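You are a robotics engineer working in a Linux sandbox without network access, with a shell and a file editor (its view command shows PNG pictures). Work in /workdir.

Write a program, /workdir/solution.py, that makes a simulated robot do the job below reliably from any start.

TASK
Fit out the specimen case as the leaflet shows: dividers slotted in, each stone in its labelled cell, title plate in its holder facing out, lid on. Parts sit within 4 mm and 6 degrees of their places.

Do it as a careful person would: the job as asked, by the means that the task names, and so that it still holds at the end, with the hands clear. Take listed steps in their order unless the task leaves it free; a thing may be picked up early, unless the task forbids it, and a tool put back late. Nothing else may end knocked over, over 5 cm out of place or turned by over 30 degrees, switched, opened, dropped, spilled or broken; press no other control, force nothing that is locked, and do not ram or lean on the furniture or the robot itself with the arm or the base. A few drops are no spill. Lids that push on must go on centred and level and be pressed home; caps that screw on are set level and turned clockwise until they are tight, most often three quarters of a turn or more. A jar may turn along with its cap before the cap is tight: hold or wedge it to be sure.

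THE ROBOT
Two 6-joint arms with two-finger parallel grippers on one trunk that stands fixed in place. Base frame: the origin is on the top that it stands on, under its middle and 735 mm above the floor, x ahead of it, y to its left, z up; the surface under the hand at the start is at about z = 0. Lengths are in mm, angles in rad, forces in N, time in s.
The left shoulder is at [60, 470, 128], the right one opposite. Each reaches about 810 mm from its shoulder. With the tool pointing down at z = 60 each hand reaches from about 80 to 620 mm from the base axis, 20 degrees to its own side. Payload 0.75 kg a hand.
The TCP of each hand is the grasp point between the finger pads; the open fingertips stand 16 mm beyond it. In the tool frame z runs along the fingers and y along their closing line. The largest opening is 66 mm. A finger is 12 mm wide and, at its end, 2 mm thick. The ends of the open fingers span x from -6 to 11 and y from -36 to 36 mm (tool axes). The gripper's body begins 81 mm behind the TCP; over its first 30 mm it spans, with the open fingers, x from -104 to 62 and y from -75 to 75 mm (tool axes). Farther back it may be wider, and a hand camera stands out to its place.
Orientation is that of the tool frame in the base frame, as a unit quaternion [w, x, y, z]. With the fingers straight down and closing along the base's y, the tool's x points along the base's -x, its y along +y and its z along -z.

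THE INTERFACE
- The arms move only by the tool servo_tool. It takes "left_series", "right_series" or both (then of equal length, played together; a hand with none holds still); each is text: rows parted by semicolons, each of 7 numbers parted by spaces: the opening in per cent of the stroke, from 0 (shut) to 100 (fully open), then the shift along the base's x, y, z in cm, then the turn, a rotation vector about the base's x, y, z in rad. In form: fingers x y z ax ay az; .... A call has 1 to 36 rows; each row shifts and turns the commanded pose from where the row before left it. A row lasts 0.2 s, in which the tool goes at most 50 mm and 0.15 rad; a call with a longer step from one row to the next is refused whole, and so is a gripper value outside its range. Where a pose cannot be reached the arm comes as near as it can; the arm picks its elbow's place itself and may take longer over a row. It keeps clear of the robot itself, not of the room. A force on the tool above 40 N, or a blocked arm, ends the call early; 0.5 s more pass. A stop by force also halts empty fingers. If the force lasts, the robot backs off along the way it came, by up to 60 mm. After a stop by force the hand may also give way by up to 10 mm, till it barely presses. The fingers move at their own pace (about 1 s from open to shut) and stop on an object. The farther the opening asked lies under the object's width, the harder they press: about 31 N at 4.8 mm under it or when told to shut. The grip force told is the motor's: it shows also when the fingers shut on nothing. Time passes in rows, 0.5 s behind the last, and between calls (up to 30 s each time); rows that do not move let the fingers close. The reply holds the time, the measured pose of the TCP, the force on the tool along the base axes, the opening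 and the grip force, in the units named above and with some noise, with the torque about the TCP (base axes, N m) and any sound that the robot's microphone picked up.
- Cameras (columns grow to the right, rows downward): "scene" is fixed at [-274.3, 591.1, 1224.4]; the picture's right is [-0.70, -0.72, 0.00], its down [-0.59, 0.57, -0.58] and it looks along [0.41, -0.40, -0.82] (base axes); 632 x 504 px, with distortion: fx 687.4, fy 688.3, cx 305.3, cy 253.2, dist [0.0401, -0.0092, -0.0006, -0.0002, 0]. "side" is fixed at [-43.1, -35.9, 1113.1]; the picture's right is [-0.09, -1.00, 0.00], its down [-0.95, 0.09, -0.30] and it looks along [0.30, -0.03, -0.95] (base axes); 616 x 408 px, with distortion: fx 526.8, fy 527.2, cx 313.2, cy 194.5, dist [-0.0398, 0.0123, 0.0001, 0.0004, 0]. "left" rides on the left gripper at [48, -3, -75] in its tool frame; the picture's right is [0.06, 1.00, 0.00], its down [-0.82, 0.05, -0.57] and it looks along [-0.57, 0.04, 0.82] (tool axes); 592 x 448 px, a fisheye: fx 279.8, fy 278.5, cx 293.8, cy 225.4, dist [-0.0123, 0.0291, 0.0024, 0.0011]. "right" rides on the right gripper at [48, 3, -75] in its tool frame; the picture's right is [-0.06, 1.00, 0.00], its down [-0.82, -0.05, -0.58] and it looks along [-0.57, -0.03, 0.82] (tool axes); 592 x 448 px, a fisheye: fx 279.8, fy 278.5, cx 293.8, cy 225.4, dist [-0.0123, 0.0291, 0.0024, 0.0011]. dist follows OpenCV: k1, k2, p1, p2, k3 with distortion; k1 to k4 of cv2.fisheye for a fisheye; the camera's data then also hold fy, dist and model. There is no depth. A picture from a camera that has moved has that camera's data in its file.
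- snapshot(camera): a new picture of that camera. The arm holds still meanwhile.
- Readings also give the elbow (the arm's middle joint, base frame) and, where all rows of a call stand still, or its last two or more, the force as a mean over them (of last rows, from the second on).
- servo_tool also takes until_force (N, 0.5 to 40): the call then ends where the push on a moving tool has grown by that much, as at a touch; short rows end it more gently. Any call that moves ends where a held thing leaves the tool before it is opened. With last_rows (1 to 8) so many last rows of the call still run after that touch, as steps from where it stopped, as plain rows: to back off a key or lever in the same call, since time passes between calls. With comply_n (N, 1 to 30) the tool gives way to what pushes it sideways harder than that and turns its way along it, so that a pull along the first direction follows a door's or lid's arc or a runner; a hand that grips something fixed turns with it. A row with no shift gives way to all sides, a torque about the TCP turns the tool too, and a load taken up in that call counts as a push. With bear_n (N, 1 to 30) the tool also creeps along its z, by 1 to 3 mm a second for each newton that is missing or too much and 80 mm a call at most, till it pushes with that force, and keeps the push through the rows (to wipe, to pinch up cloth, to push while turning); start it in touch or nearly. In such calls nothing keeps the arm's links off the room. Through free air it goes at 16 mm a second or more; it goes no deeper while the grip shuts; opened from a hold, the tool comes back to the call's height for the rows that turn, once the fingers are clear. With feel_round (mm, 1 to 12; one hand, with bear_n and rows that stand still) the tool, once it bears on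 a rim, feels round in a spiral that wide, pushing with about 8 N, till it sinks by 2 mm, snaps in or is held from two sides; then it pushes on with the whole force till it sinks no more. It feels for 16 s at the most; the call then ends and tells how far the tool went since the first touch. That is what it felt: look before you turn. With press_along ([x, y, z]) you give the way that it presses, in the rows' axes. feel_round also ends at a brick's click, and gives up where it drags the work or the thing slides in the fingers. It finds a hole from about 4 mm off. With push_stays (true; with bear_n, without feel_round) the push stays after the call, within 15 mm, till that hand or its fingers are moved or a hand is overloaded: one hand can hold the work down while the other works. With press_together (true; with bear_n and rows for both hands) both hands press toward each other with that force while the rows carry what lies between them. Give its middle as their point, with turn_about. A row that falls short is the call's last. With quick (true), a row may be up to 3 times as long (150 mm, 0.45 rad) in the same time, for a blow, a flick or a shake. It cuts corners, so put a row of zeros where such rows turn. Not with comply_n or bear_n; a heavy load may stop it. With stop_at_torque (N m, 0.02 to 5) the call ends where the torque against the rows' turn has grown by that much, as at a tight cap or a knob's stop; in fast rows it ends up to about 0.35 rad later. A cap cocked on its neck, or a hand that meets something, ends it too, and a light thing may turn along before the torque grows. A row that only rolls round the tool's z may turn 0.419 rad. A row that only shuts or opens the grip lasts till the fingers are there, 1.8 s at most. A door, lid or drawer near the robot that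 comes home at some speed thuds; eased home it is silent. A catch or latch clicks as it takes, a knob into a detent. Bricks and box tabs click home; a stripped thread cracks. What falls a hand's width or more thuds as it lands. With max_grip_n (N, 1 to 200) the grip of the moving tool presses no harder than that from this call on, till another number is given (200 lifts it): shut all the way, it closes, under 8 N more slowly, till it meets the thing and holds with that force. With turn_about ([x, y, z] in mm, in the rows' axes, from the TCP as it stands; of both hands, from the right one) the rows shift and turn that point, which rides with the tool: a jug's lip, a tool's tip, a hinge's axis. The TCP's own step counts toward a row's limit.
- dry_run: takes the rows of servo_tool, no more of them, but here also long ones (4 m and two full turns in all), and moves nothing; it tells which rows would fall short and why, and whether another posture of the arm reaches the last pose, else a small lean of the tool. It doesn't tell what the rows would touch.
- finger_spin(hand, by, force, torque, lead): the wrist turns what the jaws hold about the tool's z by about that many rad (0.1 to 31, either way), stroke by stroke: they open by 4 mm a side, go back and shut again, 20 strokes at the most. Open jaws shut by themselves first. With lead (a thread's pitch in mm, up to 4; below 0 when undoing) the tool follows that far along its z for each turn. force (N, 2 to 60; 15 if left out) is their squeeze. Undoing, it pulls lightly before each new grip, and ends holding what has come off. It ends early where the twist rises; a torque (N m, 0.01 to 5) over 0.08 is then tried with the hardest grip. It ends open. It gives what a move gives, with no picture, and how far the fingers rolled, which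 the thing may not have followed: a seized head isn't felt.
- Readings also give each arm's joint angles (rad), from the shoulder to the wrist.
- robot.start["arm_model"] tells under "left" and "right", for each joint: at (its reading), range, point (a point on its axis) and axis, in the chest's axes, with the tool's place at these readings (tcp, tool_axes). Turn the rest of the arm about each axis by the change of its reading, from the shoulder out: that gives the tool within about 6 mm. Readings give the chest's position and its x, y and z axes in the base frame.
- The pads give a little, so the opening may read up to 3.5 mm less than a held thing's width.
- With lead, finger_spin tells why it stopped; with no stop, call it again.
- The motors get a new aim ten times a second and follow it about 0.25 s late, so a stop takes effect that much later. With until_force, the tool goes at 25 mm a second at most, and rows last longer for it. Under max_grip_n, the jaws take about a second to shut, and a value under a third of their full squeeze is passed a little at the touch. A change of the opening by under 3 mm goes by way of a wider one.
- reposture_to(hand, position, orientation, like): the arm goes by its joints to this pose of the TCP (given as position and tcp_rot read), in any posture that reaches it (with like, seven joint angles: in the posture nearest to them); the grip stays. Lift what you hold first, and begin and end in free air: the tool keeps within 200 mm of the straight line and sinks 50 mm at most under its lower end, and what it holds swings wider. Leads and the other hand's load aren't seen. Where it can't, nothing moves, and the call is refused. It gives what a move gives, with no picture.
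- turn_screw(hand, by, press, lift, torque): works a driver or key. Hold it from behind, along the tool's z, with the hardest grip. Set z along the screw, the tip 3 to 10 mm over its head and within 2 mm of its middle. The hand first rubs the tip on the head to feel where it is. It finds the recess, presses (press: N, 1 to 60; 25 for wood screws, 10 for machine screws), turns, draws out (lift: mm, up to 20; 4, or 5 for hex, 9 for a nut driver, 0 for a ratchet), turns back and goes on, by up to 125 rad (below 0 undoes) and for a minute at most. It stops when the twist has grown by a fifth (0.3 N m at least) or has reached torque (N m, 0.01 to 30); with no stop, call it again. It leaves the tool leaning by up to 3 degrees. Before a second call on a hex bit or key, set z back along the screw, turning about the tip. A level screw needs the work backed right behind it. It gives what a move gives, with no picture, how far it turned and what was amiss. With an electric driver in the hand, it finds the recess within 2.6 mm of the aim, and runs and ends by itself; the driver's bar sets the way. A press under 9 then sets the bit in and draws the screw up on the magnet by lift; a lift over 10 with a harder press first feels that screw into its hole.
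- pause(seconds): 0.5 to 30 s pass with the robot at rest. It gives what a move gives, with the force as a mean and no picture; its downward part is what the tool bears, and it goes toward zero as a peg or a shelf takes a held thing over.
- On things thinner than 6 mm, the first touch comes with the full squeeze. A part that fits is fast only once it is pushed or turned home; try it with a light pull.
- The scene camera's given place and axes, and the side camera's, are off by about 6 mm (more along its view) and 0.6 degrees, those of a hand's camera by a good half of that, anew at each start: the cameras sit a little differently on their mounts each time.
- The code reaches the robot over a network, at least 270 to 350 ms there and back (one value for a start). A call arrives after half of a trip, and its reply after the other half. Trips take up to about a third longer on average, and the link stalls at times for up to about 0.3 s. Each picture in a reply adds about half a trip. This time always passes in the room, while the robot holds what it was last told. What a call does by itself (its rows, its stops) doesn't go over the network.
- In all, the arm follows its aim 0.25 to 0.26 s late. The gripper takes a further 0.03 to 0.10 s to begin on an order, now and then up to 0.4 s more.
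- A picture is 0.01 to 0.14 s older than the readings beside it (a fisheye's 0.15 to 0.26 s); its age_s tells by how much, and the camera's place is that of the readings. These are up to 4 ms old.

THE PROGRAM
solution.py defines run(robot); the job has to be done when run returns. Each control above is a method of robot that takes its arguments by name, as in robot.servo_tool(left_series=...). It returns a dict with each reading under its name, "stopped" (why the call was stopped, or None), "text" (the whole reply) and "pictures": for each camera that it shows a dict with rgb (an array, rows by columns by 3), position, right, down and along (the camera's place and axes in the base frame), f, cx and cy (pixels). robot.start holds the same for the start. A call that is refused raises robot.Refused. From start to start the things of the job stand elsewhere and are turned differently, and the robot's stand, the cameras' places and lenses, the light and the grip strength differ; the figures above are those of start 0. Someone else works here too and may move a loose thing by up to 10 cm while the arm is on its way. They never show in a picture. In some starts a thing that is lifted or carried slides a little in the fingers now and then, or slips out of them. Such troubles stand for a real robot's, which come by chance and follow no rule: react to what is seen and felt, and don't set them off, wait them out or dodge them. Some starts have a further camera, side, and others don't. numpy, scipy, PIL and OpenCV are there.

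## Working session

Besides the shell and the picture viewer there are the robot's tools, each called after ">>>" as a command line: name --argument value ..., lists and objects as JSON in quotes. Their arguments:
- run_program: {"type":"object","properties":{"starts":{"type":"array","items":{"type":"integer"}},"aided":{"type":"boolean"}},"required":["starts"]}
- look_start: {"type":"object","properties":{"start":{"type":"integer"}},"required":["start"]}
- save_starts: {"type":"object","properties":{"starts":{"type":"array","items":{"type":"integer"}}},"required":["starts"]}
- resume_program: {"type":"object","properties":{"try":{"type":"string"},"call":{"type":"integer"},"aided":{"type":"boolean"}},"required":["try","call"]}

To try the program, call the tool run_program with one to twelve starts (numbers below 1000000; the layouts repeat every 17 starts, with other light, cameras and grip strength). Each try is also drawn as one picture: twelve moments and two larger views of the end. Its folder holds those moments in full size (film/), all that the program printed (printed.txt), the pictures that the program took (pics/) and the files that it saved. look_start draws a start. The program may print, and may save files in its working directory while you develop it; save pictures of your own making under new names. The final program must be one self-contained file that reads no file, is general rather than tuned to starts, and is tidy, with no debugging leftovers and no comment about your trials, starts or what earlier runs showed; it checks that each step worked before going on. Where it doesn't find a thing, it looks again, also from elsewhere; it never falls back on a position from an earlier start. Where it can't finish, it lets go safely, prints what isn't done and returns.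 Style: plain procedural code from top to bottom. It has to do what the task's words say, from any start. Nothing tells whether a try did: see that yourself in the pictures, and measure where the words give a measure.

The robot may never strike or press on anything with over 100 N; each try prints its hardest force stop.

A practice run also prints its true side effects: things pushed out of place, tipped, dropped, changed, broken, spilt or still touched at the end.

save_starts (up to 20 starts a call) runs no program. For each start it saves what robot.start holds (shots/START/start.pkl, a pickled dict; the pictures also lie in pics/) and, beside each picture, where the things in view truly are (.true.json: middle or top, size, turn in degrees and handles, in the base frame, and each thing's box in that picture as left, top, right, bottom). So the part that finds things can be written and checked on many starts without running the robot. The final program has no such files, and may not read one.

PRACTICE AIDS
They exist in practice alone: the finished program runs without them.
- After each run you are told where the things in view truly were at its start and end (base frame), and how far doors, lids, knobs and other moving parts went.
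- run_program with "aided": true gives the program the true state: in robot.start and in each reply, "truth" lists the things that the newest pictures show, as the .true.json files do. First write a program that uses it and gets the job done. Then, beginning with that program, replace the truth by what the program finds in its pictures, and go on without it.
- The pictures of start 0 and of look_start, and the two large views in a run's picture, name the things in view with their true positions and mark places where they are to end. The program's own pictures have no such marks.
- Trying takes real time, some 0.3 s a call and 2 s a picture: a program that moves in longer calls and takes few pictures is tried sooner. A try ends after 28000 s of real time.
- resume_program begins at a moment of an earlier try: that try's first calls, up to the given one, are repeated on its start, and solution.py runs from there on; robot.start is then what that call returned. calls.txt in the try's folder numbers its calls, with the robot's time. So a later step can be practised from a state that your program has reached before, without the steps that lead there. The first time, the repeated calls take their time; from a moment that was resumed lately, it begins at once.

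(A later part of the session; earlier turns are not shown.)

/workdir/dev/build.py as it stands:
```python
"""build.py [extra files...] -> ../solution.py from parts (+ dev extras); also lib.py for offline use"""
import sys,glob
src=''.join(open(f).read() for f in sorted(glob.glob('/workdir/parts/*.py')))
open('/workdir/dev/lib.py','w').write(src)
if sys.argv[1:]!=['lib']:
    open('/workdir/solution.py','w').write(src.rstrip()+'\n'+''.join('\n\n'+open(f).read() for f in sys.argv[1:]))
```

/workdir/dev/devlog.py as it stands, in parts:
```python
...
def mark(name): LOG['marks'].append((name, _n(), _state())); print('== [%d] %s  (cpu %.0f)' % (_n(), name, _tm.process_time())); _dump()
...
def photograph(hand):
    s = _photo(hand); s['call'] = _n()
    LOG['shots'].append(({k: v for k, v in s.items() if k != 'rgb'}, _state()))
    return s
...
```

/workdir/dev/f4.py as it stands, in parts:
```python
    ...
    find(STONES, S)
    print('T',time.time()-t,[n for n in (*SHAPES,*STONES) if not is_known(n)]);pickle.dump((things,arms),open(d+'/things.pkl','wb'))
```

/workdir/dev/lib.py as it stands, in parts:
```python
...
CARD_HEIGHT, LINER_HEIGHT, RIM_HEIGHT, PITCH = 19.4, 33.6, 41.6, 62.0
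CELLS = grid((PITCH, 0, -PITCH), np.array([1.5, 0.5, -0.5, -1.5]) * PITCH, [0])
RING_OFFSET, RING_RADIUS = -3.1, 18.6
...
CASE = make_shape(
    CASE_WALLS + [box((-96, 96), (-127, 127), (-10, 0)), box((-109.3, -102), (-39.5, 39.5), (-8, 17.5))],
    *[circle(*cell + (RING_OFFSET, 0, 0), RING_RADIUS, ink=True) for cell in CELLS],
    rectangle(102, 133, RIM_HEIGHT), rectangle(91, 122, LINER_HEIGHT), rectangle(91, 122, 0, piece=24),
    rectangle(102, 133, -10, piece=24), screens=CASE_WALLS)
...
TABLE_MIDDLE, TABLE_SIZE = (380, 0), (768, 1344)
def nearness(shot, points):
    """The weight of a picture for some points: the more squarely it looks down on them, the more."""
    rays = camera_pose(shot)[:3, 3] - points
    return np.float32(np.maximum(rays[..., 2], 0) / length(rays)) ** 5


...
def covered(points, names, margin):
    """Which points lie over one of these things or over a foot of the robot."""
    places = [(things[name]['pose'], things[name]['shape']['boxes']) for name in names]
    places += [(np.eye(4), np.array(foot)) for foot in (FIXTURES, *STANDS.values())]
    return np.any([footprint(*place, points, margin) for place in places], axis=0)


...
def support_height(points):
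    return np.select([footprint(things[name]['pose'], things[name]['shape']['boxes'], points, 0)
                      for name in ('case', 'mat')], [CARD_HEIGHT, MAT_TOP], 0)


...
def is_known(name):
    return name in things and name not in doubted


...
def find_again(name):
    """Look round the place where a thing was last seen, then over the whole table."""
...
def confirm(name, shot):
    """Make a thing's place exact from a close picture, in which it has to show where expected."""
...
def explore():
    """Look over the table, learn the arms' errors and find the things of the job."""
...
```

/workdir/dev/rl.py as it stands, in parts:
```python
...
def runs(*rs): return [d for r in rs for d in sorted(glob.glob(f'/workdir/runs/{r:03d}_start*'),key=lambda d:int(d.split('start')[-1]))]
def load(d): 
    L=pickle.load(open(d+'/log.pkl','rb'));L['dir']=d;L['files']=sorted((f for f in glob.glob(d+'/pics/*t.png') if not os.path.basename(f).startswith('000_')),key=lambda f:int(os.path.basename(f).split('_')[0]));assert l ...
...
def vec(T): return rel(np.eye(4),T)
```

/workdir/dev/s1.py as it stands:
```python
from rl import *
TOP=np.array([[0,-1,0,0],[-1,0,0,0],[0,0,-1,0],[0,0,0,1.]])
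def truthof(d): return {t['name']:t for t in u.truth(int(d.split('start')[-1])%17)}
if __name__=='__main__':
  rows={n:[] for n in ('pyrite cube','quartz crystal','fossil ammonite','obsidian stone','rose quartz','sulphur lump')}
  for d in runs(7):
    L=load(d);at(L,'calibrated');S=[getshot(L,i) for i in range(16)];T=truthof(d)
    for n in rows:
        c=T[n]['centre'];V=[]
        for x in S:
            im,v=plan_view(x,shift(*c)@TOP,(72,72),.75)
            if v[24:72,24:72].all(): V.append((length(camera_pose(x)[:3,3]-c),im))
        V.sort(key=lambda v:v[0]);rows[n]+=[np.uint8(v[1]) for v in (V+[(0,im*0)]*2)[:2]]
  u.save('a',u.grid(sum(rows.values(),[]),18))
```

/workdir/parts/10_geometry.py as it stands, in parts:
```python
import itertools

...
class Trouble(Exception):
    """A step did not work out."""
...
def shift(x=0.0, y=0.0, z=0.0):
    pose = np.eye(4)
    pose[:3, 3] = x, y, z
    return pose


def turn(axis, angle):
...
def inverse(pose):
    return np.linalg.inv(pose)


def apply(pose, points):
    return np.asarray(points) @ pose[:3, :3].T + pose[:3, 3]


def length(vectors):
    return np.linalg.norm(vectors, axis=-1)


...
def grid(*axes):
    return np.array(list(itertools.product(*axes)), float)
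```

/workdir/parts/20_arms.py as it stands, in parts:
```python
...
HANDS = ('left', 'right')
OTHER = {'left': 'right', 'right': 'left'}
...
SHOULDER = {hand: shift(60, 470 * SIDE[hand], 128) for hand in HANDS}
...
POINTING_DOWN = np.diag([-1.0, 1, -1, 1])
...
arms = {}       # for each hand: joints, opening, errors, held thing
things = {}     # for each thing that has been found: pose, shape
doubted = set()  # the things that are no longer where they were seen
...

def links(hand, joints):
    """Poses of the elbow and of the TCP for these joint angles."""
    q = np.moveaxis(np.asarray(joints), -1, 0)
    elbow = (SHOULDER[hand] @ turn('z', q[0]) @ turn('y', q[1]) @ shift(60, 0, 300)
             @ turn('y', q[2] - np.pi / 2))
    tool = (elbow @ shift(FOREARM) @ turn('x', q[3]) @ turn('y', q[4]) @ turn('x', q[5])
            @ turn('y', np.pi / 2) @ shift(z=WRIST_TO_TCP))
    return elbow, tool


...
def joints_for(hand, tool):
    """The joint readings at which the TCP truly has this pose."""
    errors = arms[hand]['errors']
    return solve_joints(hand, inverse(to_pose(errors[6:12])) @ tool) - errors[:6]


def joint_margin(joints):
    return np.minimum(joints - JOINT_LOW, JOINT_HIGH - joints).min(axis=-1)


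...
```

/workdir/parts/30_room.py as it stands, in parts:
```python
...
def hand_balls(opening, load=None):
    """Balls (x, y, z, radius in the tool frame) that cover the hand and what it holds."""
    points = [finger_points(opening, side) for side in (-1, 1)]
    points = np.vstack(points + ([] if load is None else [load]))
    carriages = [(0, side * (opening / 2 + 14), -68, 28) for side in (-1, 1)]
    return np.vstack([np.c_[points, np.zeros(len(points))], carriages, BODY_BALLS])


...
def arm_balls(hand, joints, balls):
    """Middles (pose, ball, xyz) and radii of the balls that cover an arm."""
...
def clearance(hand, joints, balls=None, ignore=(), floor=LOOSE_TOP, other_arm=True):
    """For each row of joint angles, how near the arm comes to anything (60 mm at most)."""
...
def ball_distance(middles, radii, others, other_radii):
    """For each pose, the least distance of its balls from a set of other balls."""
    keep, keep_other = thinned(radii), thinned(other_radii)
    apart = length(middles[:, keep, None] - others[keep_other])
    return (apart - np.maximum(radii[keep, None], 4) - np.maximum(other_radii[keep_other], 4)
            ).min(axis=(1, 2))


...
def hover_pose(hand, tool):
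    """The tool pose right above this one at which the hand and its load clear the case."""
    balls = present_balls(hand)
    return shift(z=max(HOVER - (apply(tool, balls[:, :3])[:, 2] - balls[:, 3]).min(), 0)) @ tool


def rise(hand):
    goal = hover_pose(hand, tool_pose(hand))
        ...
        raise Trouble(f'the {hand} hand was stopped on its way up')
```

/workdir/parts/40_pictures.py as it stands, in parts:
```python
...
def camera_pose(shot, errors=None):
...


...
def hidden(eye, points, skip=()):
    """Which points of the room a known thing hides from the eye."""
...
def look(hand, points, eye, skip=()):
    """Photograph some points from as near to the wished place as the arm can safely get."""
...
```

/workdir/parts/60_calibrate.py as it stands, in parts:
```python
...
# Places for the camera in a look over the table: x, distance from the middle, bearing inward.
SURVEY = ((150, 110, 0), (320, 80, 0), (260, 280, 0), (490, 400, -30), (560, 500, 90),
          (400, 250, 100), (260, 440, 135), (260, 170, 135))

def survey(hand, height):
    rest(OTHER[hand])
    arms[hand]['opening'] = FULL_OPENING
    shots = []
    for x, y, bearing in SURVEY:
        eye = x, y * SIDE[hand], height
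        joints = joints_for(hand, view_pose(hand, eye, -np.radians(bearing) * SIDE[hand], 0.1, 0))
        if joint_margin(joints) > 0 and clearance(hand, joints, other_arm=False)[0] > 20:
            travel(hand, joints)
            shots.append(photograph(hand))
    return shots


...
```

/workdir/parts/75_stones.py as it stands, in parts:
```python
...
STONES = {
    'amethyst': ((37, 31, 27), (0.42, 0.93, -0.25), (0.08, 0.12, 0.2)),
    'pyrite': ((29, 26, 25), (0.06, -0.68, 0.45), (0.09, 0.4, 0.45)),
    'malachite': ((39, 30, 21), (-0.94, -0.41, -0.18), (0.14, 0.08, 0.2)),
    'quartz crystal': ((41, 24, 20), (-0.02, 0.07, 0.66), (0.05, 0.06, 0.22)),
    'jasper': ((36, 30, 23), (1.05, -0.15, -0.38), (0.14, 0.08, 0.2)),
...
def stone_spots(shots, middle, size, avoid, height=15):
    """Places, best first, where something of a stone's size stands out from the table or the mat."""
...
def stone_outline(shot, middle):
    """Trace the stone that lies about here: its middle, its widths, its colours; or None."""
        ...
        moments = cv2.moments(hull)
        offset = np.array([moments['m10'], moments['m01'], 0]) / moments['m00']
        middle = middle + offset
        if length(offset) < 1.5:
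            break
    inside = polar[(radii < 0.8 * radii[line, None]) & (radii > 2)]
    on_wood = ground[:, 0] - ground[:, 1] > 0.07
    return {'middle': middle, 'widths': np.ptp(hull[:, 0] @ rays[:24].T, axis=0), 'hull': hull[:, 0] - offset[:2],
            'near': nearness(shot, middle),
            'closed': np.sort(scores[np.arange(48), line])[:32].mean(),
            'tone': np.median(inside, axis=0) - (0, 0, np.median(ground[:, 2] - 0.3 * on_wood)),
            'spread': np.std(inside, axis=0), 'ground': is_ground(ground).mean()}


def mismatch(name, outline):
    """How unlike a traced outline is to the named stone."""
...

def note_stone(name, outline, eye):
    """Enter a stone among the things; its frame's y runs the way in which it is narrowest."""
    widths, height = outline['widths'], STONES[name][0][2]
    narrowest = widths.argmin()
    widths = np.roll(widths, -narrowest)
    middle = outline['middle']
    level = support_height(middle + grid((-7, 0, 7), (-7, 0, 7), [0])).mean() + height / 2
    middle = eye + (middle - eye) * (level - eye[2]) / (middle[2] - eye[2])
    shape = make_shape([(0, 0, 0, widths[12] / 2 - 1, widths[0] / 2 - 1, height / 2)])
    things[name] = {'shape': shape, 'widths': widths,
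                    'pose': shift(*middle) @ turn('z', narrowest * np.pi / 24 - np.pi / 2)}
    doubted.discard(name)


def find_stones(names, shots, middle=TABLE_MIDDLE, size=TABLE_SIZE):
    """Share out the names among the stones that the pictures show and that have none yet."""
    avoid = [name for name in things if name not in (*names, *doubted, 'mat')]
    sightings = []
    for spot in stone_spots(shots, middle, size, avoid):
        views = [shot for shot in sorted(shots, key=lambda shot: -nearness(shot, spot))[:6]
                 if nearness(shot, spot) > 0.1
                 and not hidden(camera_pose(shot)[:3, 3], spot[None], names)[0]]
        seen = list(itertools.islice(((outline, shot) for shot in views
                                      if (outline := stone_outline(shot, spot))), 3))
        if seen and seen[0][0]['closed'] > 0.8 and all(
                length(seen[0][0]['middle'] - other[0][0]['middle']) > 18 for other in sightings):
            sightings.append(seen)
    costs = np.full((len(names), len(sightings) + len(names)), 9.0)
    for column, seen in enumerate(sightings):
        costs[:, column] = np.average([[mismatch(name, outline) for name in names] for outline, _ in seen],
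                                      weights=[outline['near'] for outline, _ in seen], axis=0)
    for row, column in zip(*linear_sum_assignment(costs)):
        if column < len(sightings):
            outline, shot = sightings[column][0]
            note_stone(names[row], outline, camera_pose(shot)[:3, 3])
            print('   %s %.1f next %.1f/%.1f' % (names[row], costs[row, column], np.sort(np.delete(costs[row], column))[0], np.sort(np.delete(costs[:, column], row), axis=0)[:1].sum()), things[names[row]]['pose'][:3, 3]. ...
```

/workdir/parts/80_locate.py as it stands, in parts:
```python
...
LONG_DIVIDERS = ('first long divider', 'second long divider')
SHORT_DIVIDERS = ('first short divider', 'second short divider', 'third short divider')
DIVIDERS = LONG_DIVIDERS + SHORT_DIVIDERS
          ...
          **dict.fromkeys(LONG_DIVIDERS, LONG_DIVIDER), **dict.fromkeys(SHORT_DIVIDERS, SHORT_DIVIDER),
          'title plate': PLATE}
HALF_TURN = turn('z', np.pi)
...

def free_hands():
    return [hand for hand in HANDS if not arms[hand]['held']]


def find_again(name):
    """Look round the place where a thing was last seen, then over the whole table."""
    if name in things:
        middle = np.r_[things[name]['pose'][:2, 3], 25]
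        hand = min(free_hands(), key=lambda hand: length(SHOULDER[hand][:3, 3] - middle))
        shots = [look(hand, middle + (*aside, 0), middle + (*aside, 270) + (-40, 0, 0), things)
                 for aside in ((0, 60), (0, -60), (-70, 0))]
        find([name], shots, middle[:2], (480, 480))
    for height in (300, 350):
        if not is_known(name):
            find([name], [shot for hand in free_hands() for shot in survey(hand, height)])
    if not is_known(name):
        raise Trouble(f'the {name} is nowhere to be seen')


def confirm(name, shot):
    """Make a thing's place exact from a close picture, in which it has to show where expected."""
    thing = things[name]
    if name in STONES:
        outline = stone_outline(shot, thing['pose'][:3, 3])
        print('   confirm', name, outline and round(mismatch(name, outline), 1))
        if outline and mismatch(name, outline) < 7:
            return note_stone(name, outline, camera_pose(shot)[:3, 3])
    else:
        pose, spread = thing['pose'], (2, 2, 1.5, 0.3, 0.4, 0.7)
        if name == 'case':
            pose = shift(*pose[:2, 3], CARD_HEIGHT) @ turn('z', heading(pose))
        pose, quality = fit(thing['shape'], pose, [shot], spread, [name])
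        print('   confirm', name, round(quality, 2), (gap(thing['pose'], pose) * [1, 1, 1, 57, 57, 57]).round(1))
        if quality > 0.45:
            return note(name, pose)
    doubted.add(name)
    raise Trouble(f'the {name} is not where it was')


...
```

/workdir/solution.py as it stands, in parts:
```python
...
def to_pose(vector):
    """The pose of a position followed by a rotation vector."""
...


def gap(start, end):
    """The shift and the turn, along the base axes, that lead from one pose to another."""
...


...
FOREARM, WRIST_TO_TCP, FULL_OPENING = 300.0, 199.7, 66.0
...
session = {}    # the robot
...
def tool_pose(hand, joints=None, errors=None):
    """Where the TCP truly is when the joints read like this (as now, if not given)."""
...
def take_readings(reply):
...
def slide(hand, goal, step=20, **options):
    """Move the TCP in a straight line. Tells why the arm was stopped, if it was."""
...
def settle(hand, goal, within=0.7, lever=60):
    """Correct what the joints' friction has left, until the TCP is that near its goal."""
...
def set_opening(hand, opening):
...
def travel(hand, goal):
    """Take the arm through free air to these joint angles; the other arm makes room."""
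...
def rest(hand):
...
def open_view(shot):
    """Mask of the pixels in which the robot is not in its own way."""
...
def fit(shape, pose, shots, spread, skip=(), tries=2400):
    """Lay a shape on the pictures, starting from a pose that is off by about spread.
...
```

```bash
cd /workdir; python - <<'E'
p='parts/60_calibrate.py'
s=open(p).read()
a=s.index('SURVEY = ');b=s.index('def survey')
s=s[:a]+'''SURVEY = ((340, 40, -90), (260, 320, -90), (100, 80, 0), (100, 240, 0), (500, 320, -60),
          (460, 360, 0), (380, 200, 90), (260, 560, 90), (420, 560, 90), (620, 480, 150))


'''+s[b:]
open(p,'w').write(s)
p='parts/75_stones.py'
s=open(p).read()
a=s.index('def find_stones')
s=s[:a]+'''def stone_costs(names, seen):
    """The mismatch of each name with a stone's outlines; the clearer views count for more."""
    return np.average([[mismatch(name, outline) for name in names] for outline in seen], axis=0,
                      weights=[outline['near'] / length(outline['eye'] - outline['middle']) ** 3
                               for outline in seen])


def find_stones(names, shots, middle=TABLE_MIDDLE, size=TABLE_SIZE):
    """Share out the names among the stones that the pictures show and that have none yet."""
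    avoid = [name for name in things if name not in (*names, *doubted, 'mat')]
    sightings = []
    for spot in stone_spots(shots, middle, size, avoid):
        views = [shot for shot in sorted(shots, key=lambda shot: -nearness(shot, spot))[:8]
                 if nearness(shot, spot) > 0.1
                 and not hidden(camera_pose(shot)[:3, 3], spot[None], names)[0]]
        seen = list(itertools.islice(filter(None, (stone_outline(shot, spot) for shot in views)), 3))
        if not seen or any(length(seen[0]['middle'] - other[0]['middle']) < 18 for other in sightings):
            continue
        best, second = np.sort(stone_costs(STONES, seen))[:2]
        if best < 9 and (best > 4 or second < best + 4 or seen[0]['near'] < 0.5):
            spot = seen[0]['middle']
            with contextlib.suppress(Trouble):
                shot = look(nearest_hand(spot), spot, spot + (0, 0, 200), names)
                seen = [*filter(None, [stone_outline(shot, spot)]), *seen]
        if best < 9:
            sightings.append(seen)
    costs = np.full((len(names), len(sightings) + len(names)), 8.0)
    for column, seen in enumerate(sightings):
        costs[:, column] = stone_costs(names, seen)
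    for row, column in zip(*linear_sum_assignment(costs)):
        if column < len(sightings):
            note_stone(names[row], sightings[column][0])
            print('   %s %.1f next %.1f/%.1f' % (names[row], costs[row, column], np.sort(np.delete(costs[row], column))[0], np.sort(np.delete(costs[:, column], row), axis=0)[:1].sum()), things[names[row]]['pose'][:3, 3].round())


'''
s=s.replace("def note_stone(name, outline, eye):","def note_stone(name, outline):").replace("    middle = outline['middle']\n","    middle, eye = outline['middle'], outline['eye']\n")
s=s.replace("'near': nearness(shot, middle),","'near': nearness(shot, middle), 'eye': camera_pose(shot)[:3, 3],")
open(p,'w').write(s)
p='parts/10_geometry.py'
s=open(p).read()
s=s.replace("import itertools","import contextlib\nimport itertools")
open(p,'w').write(s)
p='parts/80_locate.py'
s=open(p).read()
s=s.replace("note_stone(name, outline, camera_pose(shot)[:3, 3])","note_stone(name, outline)")
s=s.replace('''def free_hands():
    return [hand for hand in HANDS if not arms[hand]['held']]


''','')
s=s.replace("        hand = min(free_hands(), key=lambda hand: length(SHOULDER[hand][:3, 3] - middle))\n","        hand = nearest_hand(middle)\n")
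open(p,'w').write(s)
p='parts/20_arms.py'
s=open(p).read()
s=s.replace('''def links(''','''def free_hands():
    return [hand for hand in HANDS if not arms[hand]['held']]


def nearest_hand(point):
    return min(free_hands(), key=lambda hand: length(SHOULDER[hand][:3, 3] - point))


def links(''',1)
open(p,'w').write(s)
E
cat > parts/85_plan.py <<'E'
# --------------------------------------------------------------------------
# Choosing hands, grasps and ways to put things in
# --------------------------------------------------------------------------

FINGERTIPS = shift(-3, 0, -16)      # the TCP, seen from the middle of the fingertips
PLATE_LEAN = np.radians(8)
PASSING_COST = 4.0


def grasp_poses(places, bearings, tilts):
    """Tool poses with the fingertips at these places, turned about the plumb and tilted."""
    return np.array([shift(*place) @ turn('z', bearing) @ turn('y', tilt) @ POINTING_DOWN @ FINGERTIPS
                     for place, bearing, tilt in zip(places, bearings, tilts)])


def grasps(name):
    """The TCP's poses on a thing, the cost of each, the thing's width, the opening to come with."""
    half = things[name]['shape']['boxes'][0, 3:]
    if name in STONES:
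        widths = things[name]['widths']
        step, tilt = grid(range(0, 48, 3), (0, -0.2, 0.2, -0.4, 0.4)).T
        places = [(0, 0, -0.56 * half[2])] * len(step)
        cost = (widths[step.astype(int) % 24] - widths[0]) / 2.5 + 2 * np.abs(tilt)
        keep = widths[step.astype(int) % 24] < widths[0] + 6
        return grasp_poses(places, step * np.pi / 24, tilt)[keep], cost[keep], widths[0], widths[0] + 22
    if name == 'lid':
        bearing, tilt = grid(np.radians(range(0, 360, 15)), np.radians(range(-40, 41, 8))).T
        places = apply(np.eye(4), np.c_[-9 * np.sin(tilt) * np.cos(bearing),
                                        -9 * np.sin(tilt) * np.sin(bearing), 16 - 9 * np.cos(tilt)])
        return grasp_poses(places, bearing, tilt), 3 * np.abs(tilt), 18.5, 44
    if name == 'title plate':
        along, bearing, tilt = grid([0], (0, np.pi), np.radians(range(-20, 21, 10))).T
        places = np.c_[along, 0 * along, 0 * along + half[2] - 7]
    else:
        offsets = [offset for offset in np.arange(-93, 94, 31) if abs(offset) < half[0] - 25]
        along, bearing, tilt = grid(offsets, (0, np.pi), np.radians(range(-40, 41, 10))).T
        places = np.c_[along, 0 * along, 0 * along + half[2] - 16]
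    return grasp_poses(places, bearing, tilt), np.abs(along) / 70 + 2 * np.abs(tilt), 4, 22


def seat(name):
    """Where a thing belongs, in the frame of the case."""
    if name in STONES:
        return shift(*CELLS[list(STONES).index(name)] + (RING_OFFSET / 2, 0, STONES[name][0][2] / 2))
    if name in LONG_DIVIDERS:
        return shift(PITCH * (0.5 - LONG_DIVIDERS.index(name)), 0, 13) @ turn('z', np.pi / 2)
    if name in SHORT_DIVIDERS:
        return shift(0, PITCH * (1 - SHORT_DIVIDERS.index(name)), 13)
    if name == 'lid':
        return shift(z=RIM_HEIGHT)
    return shift(-104.7, 0, 11.5) @ turn('z', -np.pi / 2)


def releases(name):
    """The poses, in the frame of the case, at which a thing may be let go, and their costs."""
    if name in STONES:
        drop, bearing = grid((1, 4, 7, 10, 13, 16), np.arange(16) * np.pi / 8).T
        return np.array([shift(z=up) for up in drop]) @ seat(name) @ turn('z', bearing), drop / 4
    if name == 'title plate':
        foot = seat(name) @ shift(0, 0.5, 0.5)
        return (foot @ turn('x', PLATE_LEAN) @ shift(z=15.5))[None], np.zeros(1)
    return np.array([seat(name), seat(name) @ HALF_TURN]), np.zeros(2)


def awkwardness(hand, tools, opening, name):
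    """For each pose of the TCP, how hard it is to come down to; infinite where that can't be."""
    flat = tools.reshape(-1, 4, 4)
    joints = joints_for(hand, flat)
    margin = np.minimum(joint_margin(joints), joint_margin(joints_for(hand, shift(z=65) @ flat)))
    balls = hand_balls(opening)
    balls[balls[:, 3] > 0, 3] += 4
    cost = np.full(len(flat), np.inf)
    reachable = np.flatnonzero(margin > 0.02)
    for first in range(0, len(reachable), 200):
        some = reachable[first:first + 200]
        room = clearance(hand, joints[some], balls, [name], floor=-2, other_arm=False)
        cost[some] = np.where(room > 0.3, 0.2 / (margin[some] + 0.05) + 3 / (np.abs(room) + 0.7), np.inf)
    return (cost + 0.1 * np.abs(joints[:, 5] - arms[hand]['joints'][5])).reshape(tools.shape[:-2])


def release_costs(hand, name, holds, width):
    """For each grasp and each way to let the thing go, the cost."""
    poses, costs = releases(name)
    tools = things['case']['pose'] @ poses @ holds[:, None]
    return awkwardness(hand, tools, width + (2.5 if name == 'title plate' else 5), name) + costs


def meeting(name, giver, given, given_costs):
    """The best way to pass a strip from hand to hand: cost, both grasps, and its pose meanwhile."""
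    taker = OTHER[giver]
    taken, taken_costs, width, opening = grasps(name)
    taken_costs = taken_costs + release_costs(taker, name, taken, width).min(axis=1)
    given, given_costs = given[np.isfinite(given_costs)], given_costs[np.isfinite(given_costs)]
    taken, taken_costs = taken[np.isfinite(taken_costs)], taken_costs[np.isfinite(taken_costs)]
    if not len(given) or not len(taken):
        return None
    balls = hand_balls(opening)
    givers = np.array([apply(tool, balls[:, :3]) for tool in given])
    apart = np.array([ball_distance(givers, balls[:, 3], apply(tool, balls[:, :3]), balls[:, 3])
                      for tool in taken]).T
    x, y, z, bearing, roll = grid((230, 300, 370), (-70, 0, 70), (120, 170), np.radians(range(0, 360, 20)),
                                  np.radians((0, -45, 45))).T
    poses = np.array([shift(*place) for place in zip(x, y, z)]) @ turn('z', bearing) @ turn('x', roll)
    margins = [joint_margin(joints_for(hand, poses[:, None] @ holds))
               for hand, holds in ((giver, given), (taker, taken))]
    strain = [np.where(margin > 0.12, 0.2 / (np.abs(margin) + 0.05), np.inf) for margin in margins]
    first, second = np.nonzero(apart > 14)
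    cost = (strain[0][:, first] + strain[1][:, second] + np.abs(roll)[:, None]
            + given_costs[first] + taken_costs[second] + 10 / apart[first, second])
    for index in np.argsort(cost, axis=None)[:300]:
        place, pair = np.unravel_index(index, cost.shape)
        if not np.isfinite(cost[place, pair]):
            break
        holds = {giver: given[first[pair]], taker: taken[second[pair]]}
        joints = {hand: joints_for(hand, poses[place] @ holds[hand]) for hand in HANDS}
        (mine, radii), (theirs, _) = (arm_balls(hand, joints[hand], balls) for hand in HANDS)
        if ball_distance(mine, radii, theirs[0], radii)[0] > 14 and all(
                clearance(hand, joints[hand], balls, [name], other_arm=False)[0] > 25 for hand in HANDS):
            return cost[place, pair], holds[giver], holds[taker], poses[place]
    return None


def choose_grasp(name):
    """The hand that is to pick a thing up, and how: all the way to its place, or to pass it on."""
    holds, costs, width, opening = grasps(name)
    picks = {hand: costs + awkwardness(hand, things[name]['pose'] @ holds, opening, name)
             for hand in HANDS}
    options = []
    for hand in HANDS:
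        usable = np.isfinite(picks[hand])
        if usable.any():
            total = picks[hand][usable] + release_costs(hand, name, holds[usable], width).min(axis=1)
            options.append((total.min(), hand, holds[usable][total.argmin()], False))
    for hand in HANDS:
        if min((option[0] for option in options), default=0) < picks[hand].min() + PASSING_COST:
            continue
        if name in STONES:
            options.append((picks[hand].min() + PASSING_COST + 4, hand, holds[picks[hand].argmin()], True))
        elif name in DIVIDERS and (way := meeting(name, hand, holds, picks[hand])):
            options.append((way[0] + PASSING_COST, hand, way[1], True))
    print('   options', [(round(o[0], 1), o[1], o[3]) for o in options])
    cost, hand, hold, passing = min(options, key=lambda option: option[0], default=[np.inf] * 4)
    if not np.isfinite(cost):
        raise Trouble(f'no hand can bring the {name} to its place')
    return hand, hold, passing


E
cd dev; python build.py lib; cat > p1.py <<'E'
from s1 import *
import sys,io,contextlib
def desc(name,h):
    v=h@inverse(FINGERTIPS);return 'x%4.0f tilt%4.0f'%(v[0,3],np.degrees(np.arcsin(h[2,0])))
for d in [runs(7)[int(k)] for k in sys.argv[1:]]:
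    T,A=pickle.load(open(d+'/things.pkl','rb'));things.clear();things.update(T);arms.update(A);print(d,vec(things['case']['pose']))
    for name in (*DIVIDERS,*STONES,'title plate','lid'):
        if name not in things: continue
        t=time.time();o=io.StringIO()
        try:
            with contextlib.redirect_stdout(o): h,g,p=choose_grasp(name)
            print('%-21s'%name,things[name]['pose'][:2,3].round(),h,p,desc(name,g),o.getvalue().strip().replace('np.float64',''),round(time.time()-t,1))
        except Trouble as e: print(e,o.getvalue())
        things[name]['pose']=things['case']['pose']@seat(name)
E
python p1.py 1 3
```

```text
/workdir/runs/007_start1 [398.16  50.83  19.4    0.     0.     0.25]
first long divider    [247. 345.] left False x   0 tilt  10 options [((2.0), 'left', False)] 0.1
second long divider   [302. 345.] left False x   0 tilt   0 options [((1.5), 'left', False)] 0.1
first short divider   [ 480. -248.] right True x  62 tilt  20 options [((inf), 'right', False), ((8.9), 'right', True)] 0.4
second short divider  [ 440. -248.] right False x   0 tilt -30 options [((3.6), 'right', False)] 0.0
third short divider   [ 520. -248.] right False x   0 tilt -10 options [((2.1), 'right', False)] 0.1
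amethyst              [ 572. -292.] right True x   0 tilt   0 options [((inf), 'right', False), ((inf), 'left', True), ((9.0), 'right', True)] 0.0
pyrite                [ 307. -251.] right True x   0 tilt   0 options [((inf), 'right', False), ((inf), 'left', True), ((9.1), 'right', True)] 0.0
malachite             [177. 126.] left False x   0 tilt  23 options [((5.3), 'left', False), ((6.8), 'right', False), ((8.8), 'left', True)] 0.4
quartz crystal        [ 263. -447.] right False x   0 tilt  11 options [((4.2), 'right', False)] 0.3
jasper                [ 364. -304.] right True x   0 tilt   0 options [((inf), 'right', False), ((inf), 'left', True), ((8.8), 'right', True)] 0.0
ammonite              [ 147. -171.] left False x   0 tilt -23 options [((7.0), 'left', False), ((9.5), 'right', False), ((10.3), 'left', True), ((9.0), 'right', True)] 0.3
sodalite              [ 377. -208.] right False x   0 tilt  11 options [((5.2), 'right', False), ((9.0), 'right', True)] 0.6
sulphur               [ 274. -121.] right False x   0 tilt   0 options [((8.5), 'left', False), ((3.6), 'right', False)] 1.1
obsidian              [ 279. -197.] right True x   0 tilt   0 options [((inf), 'right', False), ((inf), 'left', True), ((8.9), 'right', True)] 0.0
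rose quartz           [  93. -304.] right False x   0 tilt  23 options [((6.8), 'right', False), ((9.2), 'right', True)] 0.2
sea urchin            [166. -97.] right False x   0 tilt   0 options [((4.9), 'left', False), ((4.8), 'right', False)] 2.2
carnelian             [121.  74.] right False x   0 tilt   0 options [((4.7), 'left', False), ((3.9), 'right', False)] 0.3
title plate           [244. -30.] left False x   0 tilt   0 options [((2.7), 'left', False), ((3.7), 'right', False)] 0.0
lid                   [433. 345.] left False x   0 tilt   0 options [((1.3), 'left', False)] 0.1
/workdir/runs/007_start3 [ 406.95 -112.64   19.4     0.      0.     86.45]
first long divider    [252. 245.] left False x  62 tilt  30 options [((4.2), 'left', False), ((4.3), 'right', False)] 0.0
second long divider   [307. 245.] right False x  62 tilt -40 options [((inf), 'left', False), ((4.9), 'right', False), ((8.7), 'left', True)] 0.9
first short divider   [ 484. -351.] right False x   0 tilt   0 options [((1.2), 'right', False)] 0.1
second short divider  [ 445. -350.] right False x   0 tilt   0 options [((1.2), 'right', False)] 0.1
third short divider   [ 523. -351.] right False x   0 tilt   0 options [((1.3), 'right', False)] 0.1
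amethyst              [ 185. -186.] right False x   0 tilt   0 options [((3.8), 'right', False)] 2.0
pyrite                [ 211. -448.] right False x   0 tilt   0 options [((3.8), 'right', False)] 0.1
malachite             [ 155. -116.] right False x   0 tilt   0 options [((7.6), 'left', False), ((3.0), 'right', False)] 0.9
quartz crystal        [165.  51.] right False x   0 tilt  11 options [((inf), 'left', False), ((5.7), 'right', False), ((8.7), 'left', True), ((8.9), 'right', True)] 0.2
jasper                [ 394. -412.] right False x   0 tilt   0 options [((4.0), 'right', False)] 1.0
ammonite              [ 218. -380.] right False x   0 tilt   0 options [((5.9), 'right', False)] 0.3
sodalite              [ 163. -336.] right False x   0 tilt   0 options [((3.3), 'right', False)] 1.8
sulphur               [ 583. -377.] right False x   0 tilt   0 options [((4.4), 'right', False)] 1.0
obsidian              [ 373. -539.] right False x   0 tilt  11 options [((5.2), 'right', False), ((8.8), 'right', True)] 2.1
rose quartz           [ 397. -265.] right False x   0 tilt   0 options [((2.7), 'right', False)] 0.8
sea urchin            [ 645. -341.] right False x   0 tilt  11 options [((6.5), 'right', False), ((9.9), 'right', True)] 0.1
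carnelian             [ 278. -577.] right False x   0 tilt -11 options [((5.1), 'right', False), ((8.8), 'right', True)] 0.9
no hand can bring the title plate to its place    options []

lid                   [438. 245.] left False x   4 tilt -40 options [((3.4), 'left', False)] 0.1
```

```bash
cd /workdir; python - <<'E'
p='parts/85_plan.py'
s=open(p).read()
s=s.replace('''def grasps(name):
    """The TCP's poses on a thing, the cost of each, the thing's width, the opening to come with."""''','''def grasps(name):
    """The TCP's poses on a thing, the cost of each, and the thing's width."""''')
s=s.replace("cost[keep], widths[0], widths[0] + 22","cost[keep], widths[0]").replace("18.5, 44","18.5").replace("2 * np.abs(tilt), 4, 22","2 * np.abs(tilt), 4")
s=s.replace("taken, taken_costs, width, opening = grasps(name)","taken, taken_costs, width = grasps(name)").replace("    balls = hand_balls(opening)\n    givers","    balls = hand_balls(width + 20)\n    givers")
a=s.index('def choose_grasp')
s=s[:a]+'''def choose_grasp(name, hands):
    """The hand that is to pick a thing up, its grasp, its opening, and whether it passes it on."""
    holds, costs, width = grasps(name)
    options = []
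    for extra, opening in ((0, width + 20), (1, width + 9)):
        picks = {hand: extra + costs + awkwardness(hand, things[name]['pose'] @ holds, opening, name)
                 for hand in hands}
        for hand, pick in picks.items():
            usable = np.argsort(pick)[:min(np.isfinite(pick).sum(), 24 if name in STONES else 999)]
            if len(usable):
                total = pick[usable] + release_costs(hand, name, holds[usable], width).min(axis=1)
                options.append((total.min(), hand, holds[usable[total.argmin()]], opening, False))
        for hand, pick in picks.items():
            if min((option[0] for option in options), default=0) <= pick.min() + PASSING_COST:
                continue
            if name in STONES:
                options.append((pick.min() + PASSING_COST + 4, hand, holds[pick.argmin()], opening, True))
            elif name in DIVIDERS and (way := meeting(name, hand, holds, pick)):
                options.append((way[0] + PASSING_COST, hand, way[1], opening, True))
        options = [option for option in options if np.isfinite(option[0])]
        if options:
            print('   options', [(round(float(o[0]), 1), o[1], o[4]) for o in options])
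            return min(options, key=lambda option: option[0])[1:]
    raise Trouble(f'no hand can bring the {name} to its place')


def free_spot(hand, name):
    """A pose on the table or the mat at which one hand can leave a stone for the other."""
    places = grid(range(110, 330, 15), range(-150, 151, 15), [0])
    levels = np.array([support_height(places + (x, y, 0)) for x, y in grid((-30, 30), (-30, 30))])
    others = [other for other in things if other not in (name, 'mat')]
    usable = (np.ptp(levels, axis=0) == 0) & ~covered(places, others, 45)
    places = (places + np.outer(levels[0] + STONES[name][0][2] / 2 + 1, (0, 0, 1)))[usable]
    places = places[np.argsort(length(places - SHOULDER[OTHER[hand]][:3, 3] * 0.1 - (200, 0, 0)))[:12]]
    poses = np.array([shift(*place) @ turn('z', angle) for place in places
                      for angle in np.arange(12) * np.pi / 6]).reshape(-1, 4, 4)
    opening = things[name]['widths'][0] + 20
    cost = awkwardness(hand, poses @ inverse(arms[hand]['in_hand']), opening, name)
    cost += awkwardness(OTHER[hand], poses[:, None] @ grasp_poses([(0, 0, -5)] * 2, (0, np.pi), (0, 0)),
                        opening, name).min(axis=1)
    if not np.isfinite(cost).any():
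        raise Trouble(f'there is no room to pass the {name} on')
    return poses[cost.argmin()]


'''
open(p,'w').write(s)
E
cat > parts/90_steps.py <<'E'
# --------------------------------------------------------------------------
# Taking hold, passing on and letting go
# --------------------------------------------------------------------------

STRIPS = (*DIVIDERS, 'title plate')


def go(hand, goal, step=14, within=None):
    """Slide the TCP to a pose; with within, correct it until it is that near."""
    if slide(hand, goal, step):
        raise Trouble(f'the {hand} hand met something on its way')
    if within:
        settle(hand, goal, within)


def carry(hand, pose, step=14, within=None):
    """Slide the thing in a hand to a pose."""
    go(hand, pose @ inverse(arms[hand]['in_hand']), step, within)


def hover(hand, tool):
    travel(hand, joints_for(hand, hover_pose(hand, tool)))


def take_hold(hand, name, width):
    """Close the fingers on a thing, which they draw to their middle."""
    arm = arms[hand]
    set_opening(hand, 0)
    print('   grip', hand, name, round(width, 1), arm['width'])
    if not 0.5 * width - 2 < arm['width'] < 1.3 * width + 3:
        doubted.add(name)
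        set_opening(hand, max(arm['width'], width) + 9)
        raise Trouble(f'the fingers did not close on the {name}')
    in_hand = inverse(tool_pose(hand)) @ things[name]['pose']
    if name in STRIPS:
        across = in_hand[:3, 1] * np.sign(in_hand[1, 1])
        in_hand[:3, :3] = to_pose(np.r_[0, 0, 0, np.cross(across, (0, 1, 0))])[:3, :3] @ in_hand[:3, :3]
        in_hand[1, 3] = -(in_hand[::2, 3] @ in_hand[::2, 1]) * in_hand[1, 1]
    else:
        in_hand[1, 3] = 0
    things[name].pop('seat', None)
    arm.update(held=name, in_hand=in_hand, grip=arm['width'])


def let_go(hand, gap_width):
    arms[hand]['held'] = None
    set_opening(hand, arms[hand]['grip'] + gap_width)


def pick_up(name):
    """Pick a thing up after a close look. Tells the hand, and whether it is to pass the thing on."""
    hand, hold, opening, passing = choose_grasp(name, HANDS)
    for _ in range(3):
        arms[hand]['opening'] = opening
        hover(hand, things[name]['pose'] @ hold)
        before = things[name]['pose']
        confirm(name, photograph(hand))
        if length(gap(before, things[name]['pose'])[:3]) < 10:
            break
    if name in STONES:
        _, hold, arms[hand]['opening'], passing = choose_grasp(name, [hand])
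    goal = things[name]['pose'] @ hold
    if length(gap(tool_pose(hand), goal)[3:]) > 0.1:
        hover(hand, goal)
    go(hand, goal, within=1.3)
    take_hold(hand, name, grasps(name)[2])
    rise(hand)
    return hand, passing


def hand_over(giver):
    """Pass a strip to the other hand in the air."""
    name, taker = arms[giver]['held'], OTHER[giver]
    way = meeting(name, giver, inverse(arms[giver]['in_hand'])[None], np.zeros(1))
    if way is None:
        raise Trouble(f'the {name} cannot be passed on')
    _, given, taken, pose = way
    travel(giver, joints_for(giver, pose @ given))
    width = grasps(name)[2]
    arms[taker]['opening'] = width + 20
    travel(taker, joints_for(taker, things[name]['pose'] @ taken @ shift(z=-50)))
    sight_held(giver, photograph(taker), (4, 1.5, 3, 1, 2, 0.7))
    go(taker, things[name]['pose'] @ taken, within=1.0)
    take_hold(taker, name, width)
    let_go(giver, 20)
    go(giver, tool_pose(giver) @ shift(z=-50))


def set_aside(hand):
    """Leave a stone where the other hand can fetch it."""
    pose = free_spot(hand, arms[hand]['held'])
    hover(hand, pose @ inverse(arms[hand]['in_hand']))
    carry(hand, pose)
    let_go(hand, 16)
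    rise(hand)


# --------------------------------------------------------------------------
# Putting things into the case
# --------------------------------------------------------------------------

def in_case(pose, up=0.0):
    return things['case']['pose'] @ shift(z=up) @ pose


def offset_from(pose, name):
    """How far a thing is from a pose given in the case's frame, along the case's axes."""
    return gap(pose, inverse(things['case']['pose']) @ things[name]['pose'])


def aligned(shot):
    """The picture, with its camera moved so that the case shows exactly where it is known to be."""
    open_view(shot)
    pose, quality = fit(CASE, things['case']['pose'], [shot], (2, 2, 1.5, 0.3, 0.3, 0.5), ['case'])
    print('   aligned', round(quality, 2), (gap(things['case']['pose'], pose) * [1, 1, 1, 57, 57, 57]).round(1))
    if quality < 0.42:
        doubted.add('case')
        raise Trouble('the case is not where it was')
    return shot | {'correction': things['case']['pose'] @ inverse(pose)}


def sight_held(hand, shot, spread):
    """Learn from a picture how a thing sits in the hand."""
    arm = arms[hand]
    thing = things[arm['held']]
    pose, quality = fit(thing['shape'], thing['pose'], [shot], spread, [arm['held']])
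    print('   held by', hand, 'seen by', shot['hand'], round(quality, 2), (gap(np.eye(4), inverse(thing['pose']) @ pose) * [1, 1, 1, 57, 57, 57]).round(1))
    if quality < 0.4:
        raise Trouble(f'the {arm["held"]} is not seen well in the hand')
    thing['pose'], arm['in_hand'] = pose, inverse(tool_pose(hand)) @ pose


def side_view(hand, name, pose):
    """Let a hand photograph the face of a strip at this pose, from the side that suits the hand."""
    half = things[name]['shape']['boxes'][0, 3:]
    points = apply(pose, grid(np.linspace(-1, 1, 7) * half[0], [0], [half[2]]))
    eyes = [pose[:3, 3] + side * pose[:3, 1] * (90 + half[0] / 2) + (0, 0, 90 + half[0] / 2) for side in (-1, 1)]
    if name == 'title plate':
        return look(hand, points, eyes[0], [name])
    return look(hand, points, min(eyes, key=lambda eye: length(eye - SHOULDER[hand][:3, 3])), [name])


def end_heights(name, pose):
    """How far the two ends of a strip are above those of a pose in the case."""
    ends = [(end * things[name]['shape']['boxes'][0, 3], 0, 0) for end in (-1, 1)]
    return apply(inverse(things['case']['pose']) @ things[name]['pose'], ends)[:, 2] - apply(pose, ends)[:, 2]


def insert_divider(hand, name, release, shot):
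    observer = OTHER[hand]
    sight_held(hand, shot, (0, 0.7, 0, 0, 0, 0.6))
    sight_held(hand, aligned(side_view(observer, name, in_case(release, 35))), (5, 0, 4, 0, 3, 0))
    carry(hand, in_case(release, RIM_HEIGHT + 2), within=0.7)
    print('   at 44', (offset_from(release, name) * [1, 1, 1, 57, 57, 57]).round(1))
    for up in (24, 0):
        carry(hand, in_case(release, up), step=6)
        print('   at', up, (offset_from(release, name) * [1, 1, 1, 57, 57, 57]).round(1))
        sight_held(hand, aligned(photograph(observer)), (2, 0, 3, 0, 2, 0))
        print('   ends', end_heights(name, release).round(1))
        if end_heights(name, release).max() > up + 4:
            raise Trouble(f'the {name} does not go into its slots')
    let_go(hand, 14)
    rise(hand)
    return aligned(photograph(observer))


def insert_stone(hand, name, release, shot):
    carry(hand, in_case(release, 28), within=1.2)
    carry(hand, in_case(release), step=8)
    print('   at', (offset_from(release, name) * [1, 1, 1, 57, 57, 57]).round(1), release[2, 3] - seat(name)[2, 3])
    let_go(hand, 8)
    rise(hand)
    return photograph(hand)


def insert_plate(hand, name, release, shot):
    observer = OTHER[hand]
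    sight_held(hand, shot, (2, 0.5, 0, 0, 0, 0.6))
    sight_held(hand, aligned(side_view(observer, name, in_case(release, 10))), (1, 0, 3, 1, 3, 0))
    carry(hand, in_case(shift(-3) @ release, 10), within=0.6)
    print('   at 10', (offset_from(release, name) * [1, 1, 1, 57, 57, 57]).round(1))
    carry(hand, in_case(shift(1) @ release, 8), within=0.6)
    print('   at 8', (offset_from(release, name) * [1, 1, 1, 57, 57, 57]).round(1))
    photograph(hand), photograph(observer)
    carry(hand, in_case(shift(1) @ release), step=3)
    print('   at 0', (offset_from(release, name) * [1, 1, 1, 57, 57, 57]).round(1))
    sight_held(hand, aligned(photograph(observer)), (1, 1, 2, 2, 3, 1))
    print('   seen', (offset_from(release, name) * [1, 1, 1, 57, 57, 57]).round(1))
    let_go(hand, 5)
    go(hand, shift(z=20) @ tool_pose(hand) @ shift(z=-10))
    rise(hand)
    return aligned(photograph(observer))


def insert_lid(hand, name, release, shot):
    sight_held(hand, shot, (1.5, 1.5, 1.5, 1, 1, 1))
    carry(hand, in_case(release, 11), within=0.7)
    print('   at 11', (offset_from(release, name) * [1, 1, 1, 57, 57, 57]).round(1))
    carry(hand, in_case(release, -3), step=4)
    print('   at -3', (offset_from(release, name) * [1, 1, 1, 57, 57, 57]).round(1))
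    let_go(hand, 20)
    go(hand, shift(z=50) @ tool_pose(hand))
    return photograph(hand)


def check_seat(name, shot):
    """See whether a thing that was let go sits in its place."""
    thing = things[name]
    if shot['correction'][0, 3] == 0:
        confirm('case', shot)
    if name in STONES:
        outline = stone_outline(shot, in_case(seat(name))[:3, 3])
        print('   seat', outline and (round(mismatch(name, outline), 1), round(outline['closed'], 2), (outline['middle'] - in_case(seat(name))[:3, 3]).round(1)))
        thing['seat'] = seat(name)
    else:
        place = min((seat(name), seat(name) @ HALF_TURN), key=lambda pose: length(offset_from(pose, name)[3:]))
        thing['pose'], quality = fit(thing['shape'], in_case(place), [shot], (1, 1, 3, 1, 1.5, 0.5), [name])
        print('   seat', round(quality, 2), (offset_from(place, name) * [1, 1, 1, 57, 57, 57]).round(1))
        thing['seat'] = place
    thing['pose'] = in_case(thing['seat'])


def deliver(hand, name):
    """Bring the thing in a hand to its place. Tells whether that hand could reach it."""
    hold = inverse(arms[hand]['in_hand'])
    costs = release_costs(hand, name, hold[None], arms[hand]['grip'] + 2)[0]
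    if not np.isfinite(costs).any():
        return False
    release = releases(name)[0][costs.argmin()]
    hover(hand, in_case(release) @ hold)
    shot = photograph(hand)
    confirm('case', shot)
    insert = (insert_stone if name in STONES else insert_divider if name in DIVIDERS
              else insert_lid if name == 'lid' else insert_plate)
    check_seat(name, insert(hand, name, release, shot))
    return True


def advance(name):
    """Do the next thing that it takes to get a thing into its place."""
    for missing in ('case', name):
        if not is_known(missing):
            find_again(missing)
    hand, passing = next(((hand, False) for hand in HANDS if arms[hand]['held'] == name), None) or pick_up(name)
    if passing or not deliver(hand, name):
        set_aside(hand) if name in STONES else hand_over(hand)


def put_in_place(name):
    for _ in range(6):
        try:
            for hand in HANDS:
                rise(hand)
            advance(name)
        except Trouble as trouble:
            print(f'{name}: {trouble}')
        if 'seat' in things.get(name, {}):
            return True
    return False


E
cat > parts/95_run.py <<'E'
# --------------------------------------------------------------------------
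# The job
# --------------------------------------------------------------------------

JOBS = (*DIVIDERS, *STONES, 'title plate', 'lid')


def begin(robot):
    session['robot'] = robot
    for hand in HANDS:
        arms[hand] = {'errors': np.zeros(18), 'held': None, 'opening': FULL_OPENING}
    take_readings(robot.start)
    for arm in arms.values():
        arm['aimed'] = arm['joints']


E
cat > dev/x3.py <<'E'
def run(robot):
    begin(robot)
    explore(); mark('explored')
    for name in JOBS:
        ok = put_in_place(name); mark(name)
        if not ok: break
    for hand in HANDS: rest(hand)
E
cd dev; python build.py x3.py devlog.py; python -c "import ast;ast.parse(open('../solution.py').read())"; sed -i 's/h,g,p=choose_grasp(name)/h,g,_,p=choose_grasp(name,HANDS)/' p1.py; python p1.py 3 | tail -4 | cut -c1-150
```

```text
sea urchin            [ 645. -341.] right False x   0 tilt  11 options [(6.5, 'right', False), (9.9, 'right', True)] 0.1
carnelian             [ 278. -577.] right False x   0 tilt -11 options [(5.1, 'right', False), (8.8, 'right', True)] 0.7
title plate           [ 250. -132.] right False x   0 tilt   0 options [(5.3, 'right', False)] 0.0
lid                   [438. 245.] left False x   4 tilt -40 options [(3.4, 'left', False)] 0.1
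```

```bash
cd /workdir
tail -45 solution.py | head -14; python -m pyflakes solution.py 2>&1 | head
```

```text
        arm['aimed'] = arm['joints']


def run(robot):
    begin(robot)
    explore(); mark('explored')
    for name in JOBS:
        ok = put_in_place(name); mark(name)
        if not ok: break
    for hand in HANDS: rest(hand)


# ---- development wrapper ----
import pickle as _pk, copy as _cp, time as _tm, traceback as _tb
python3.13: No module named pyflakes
```

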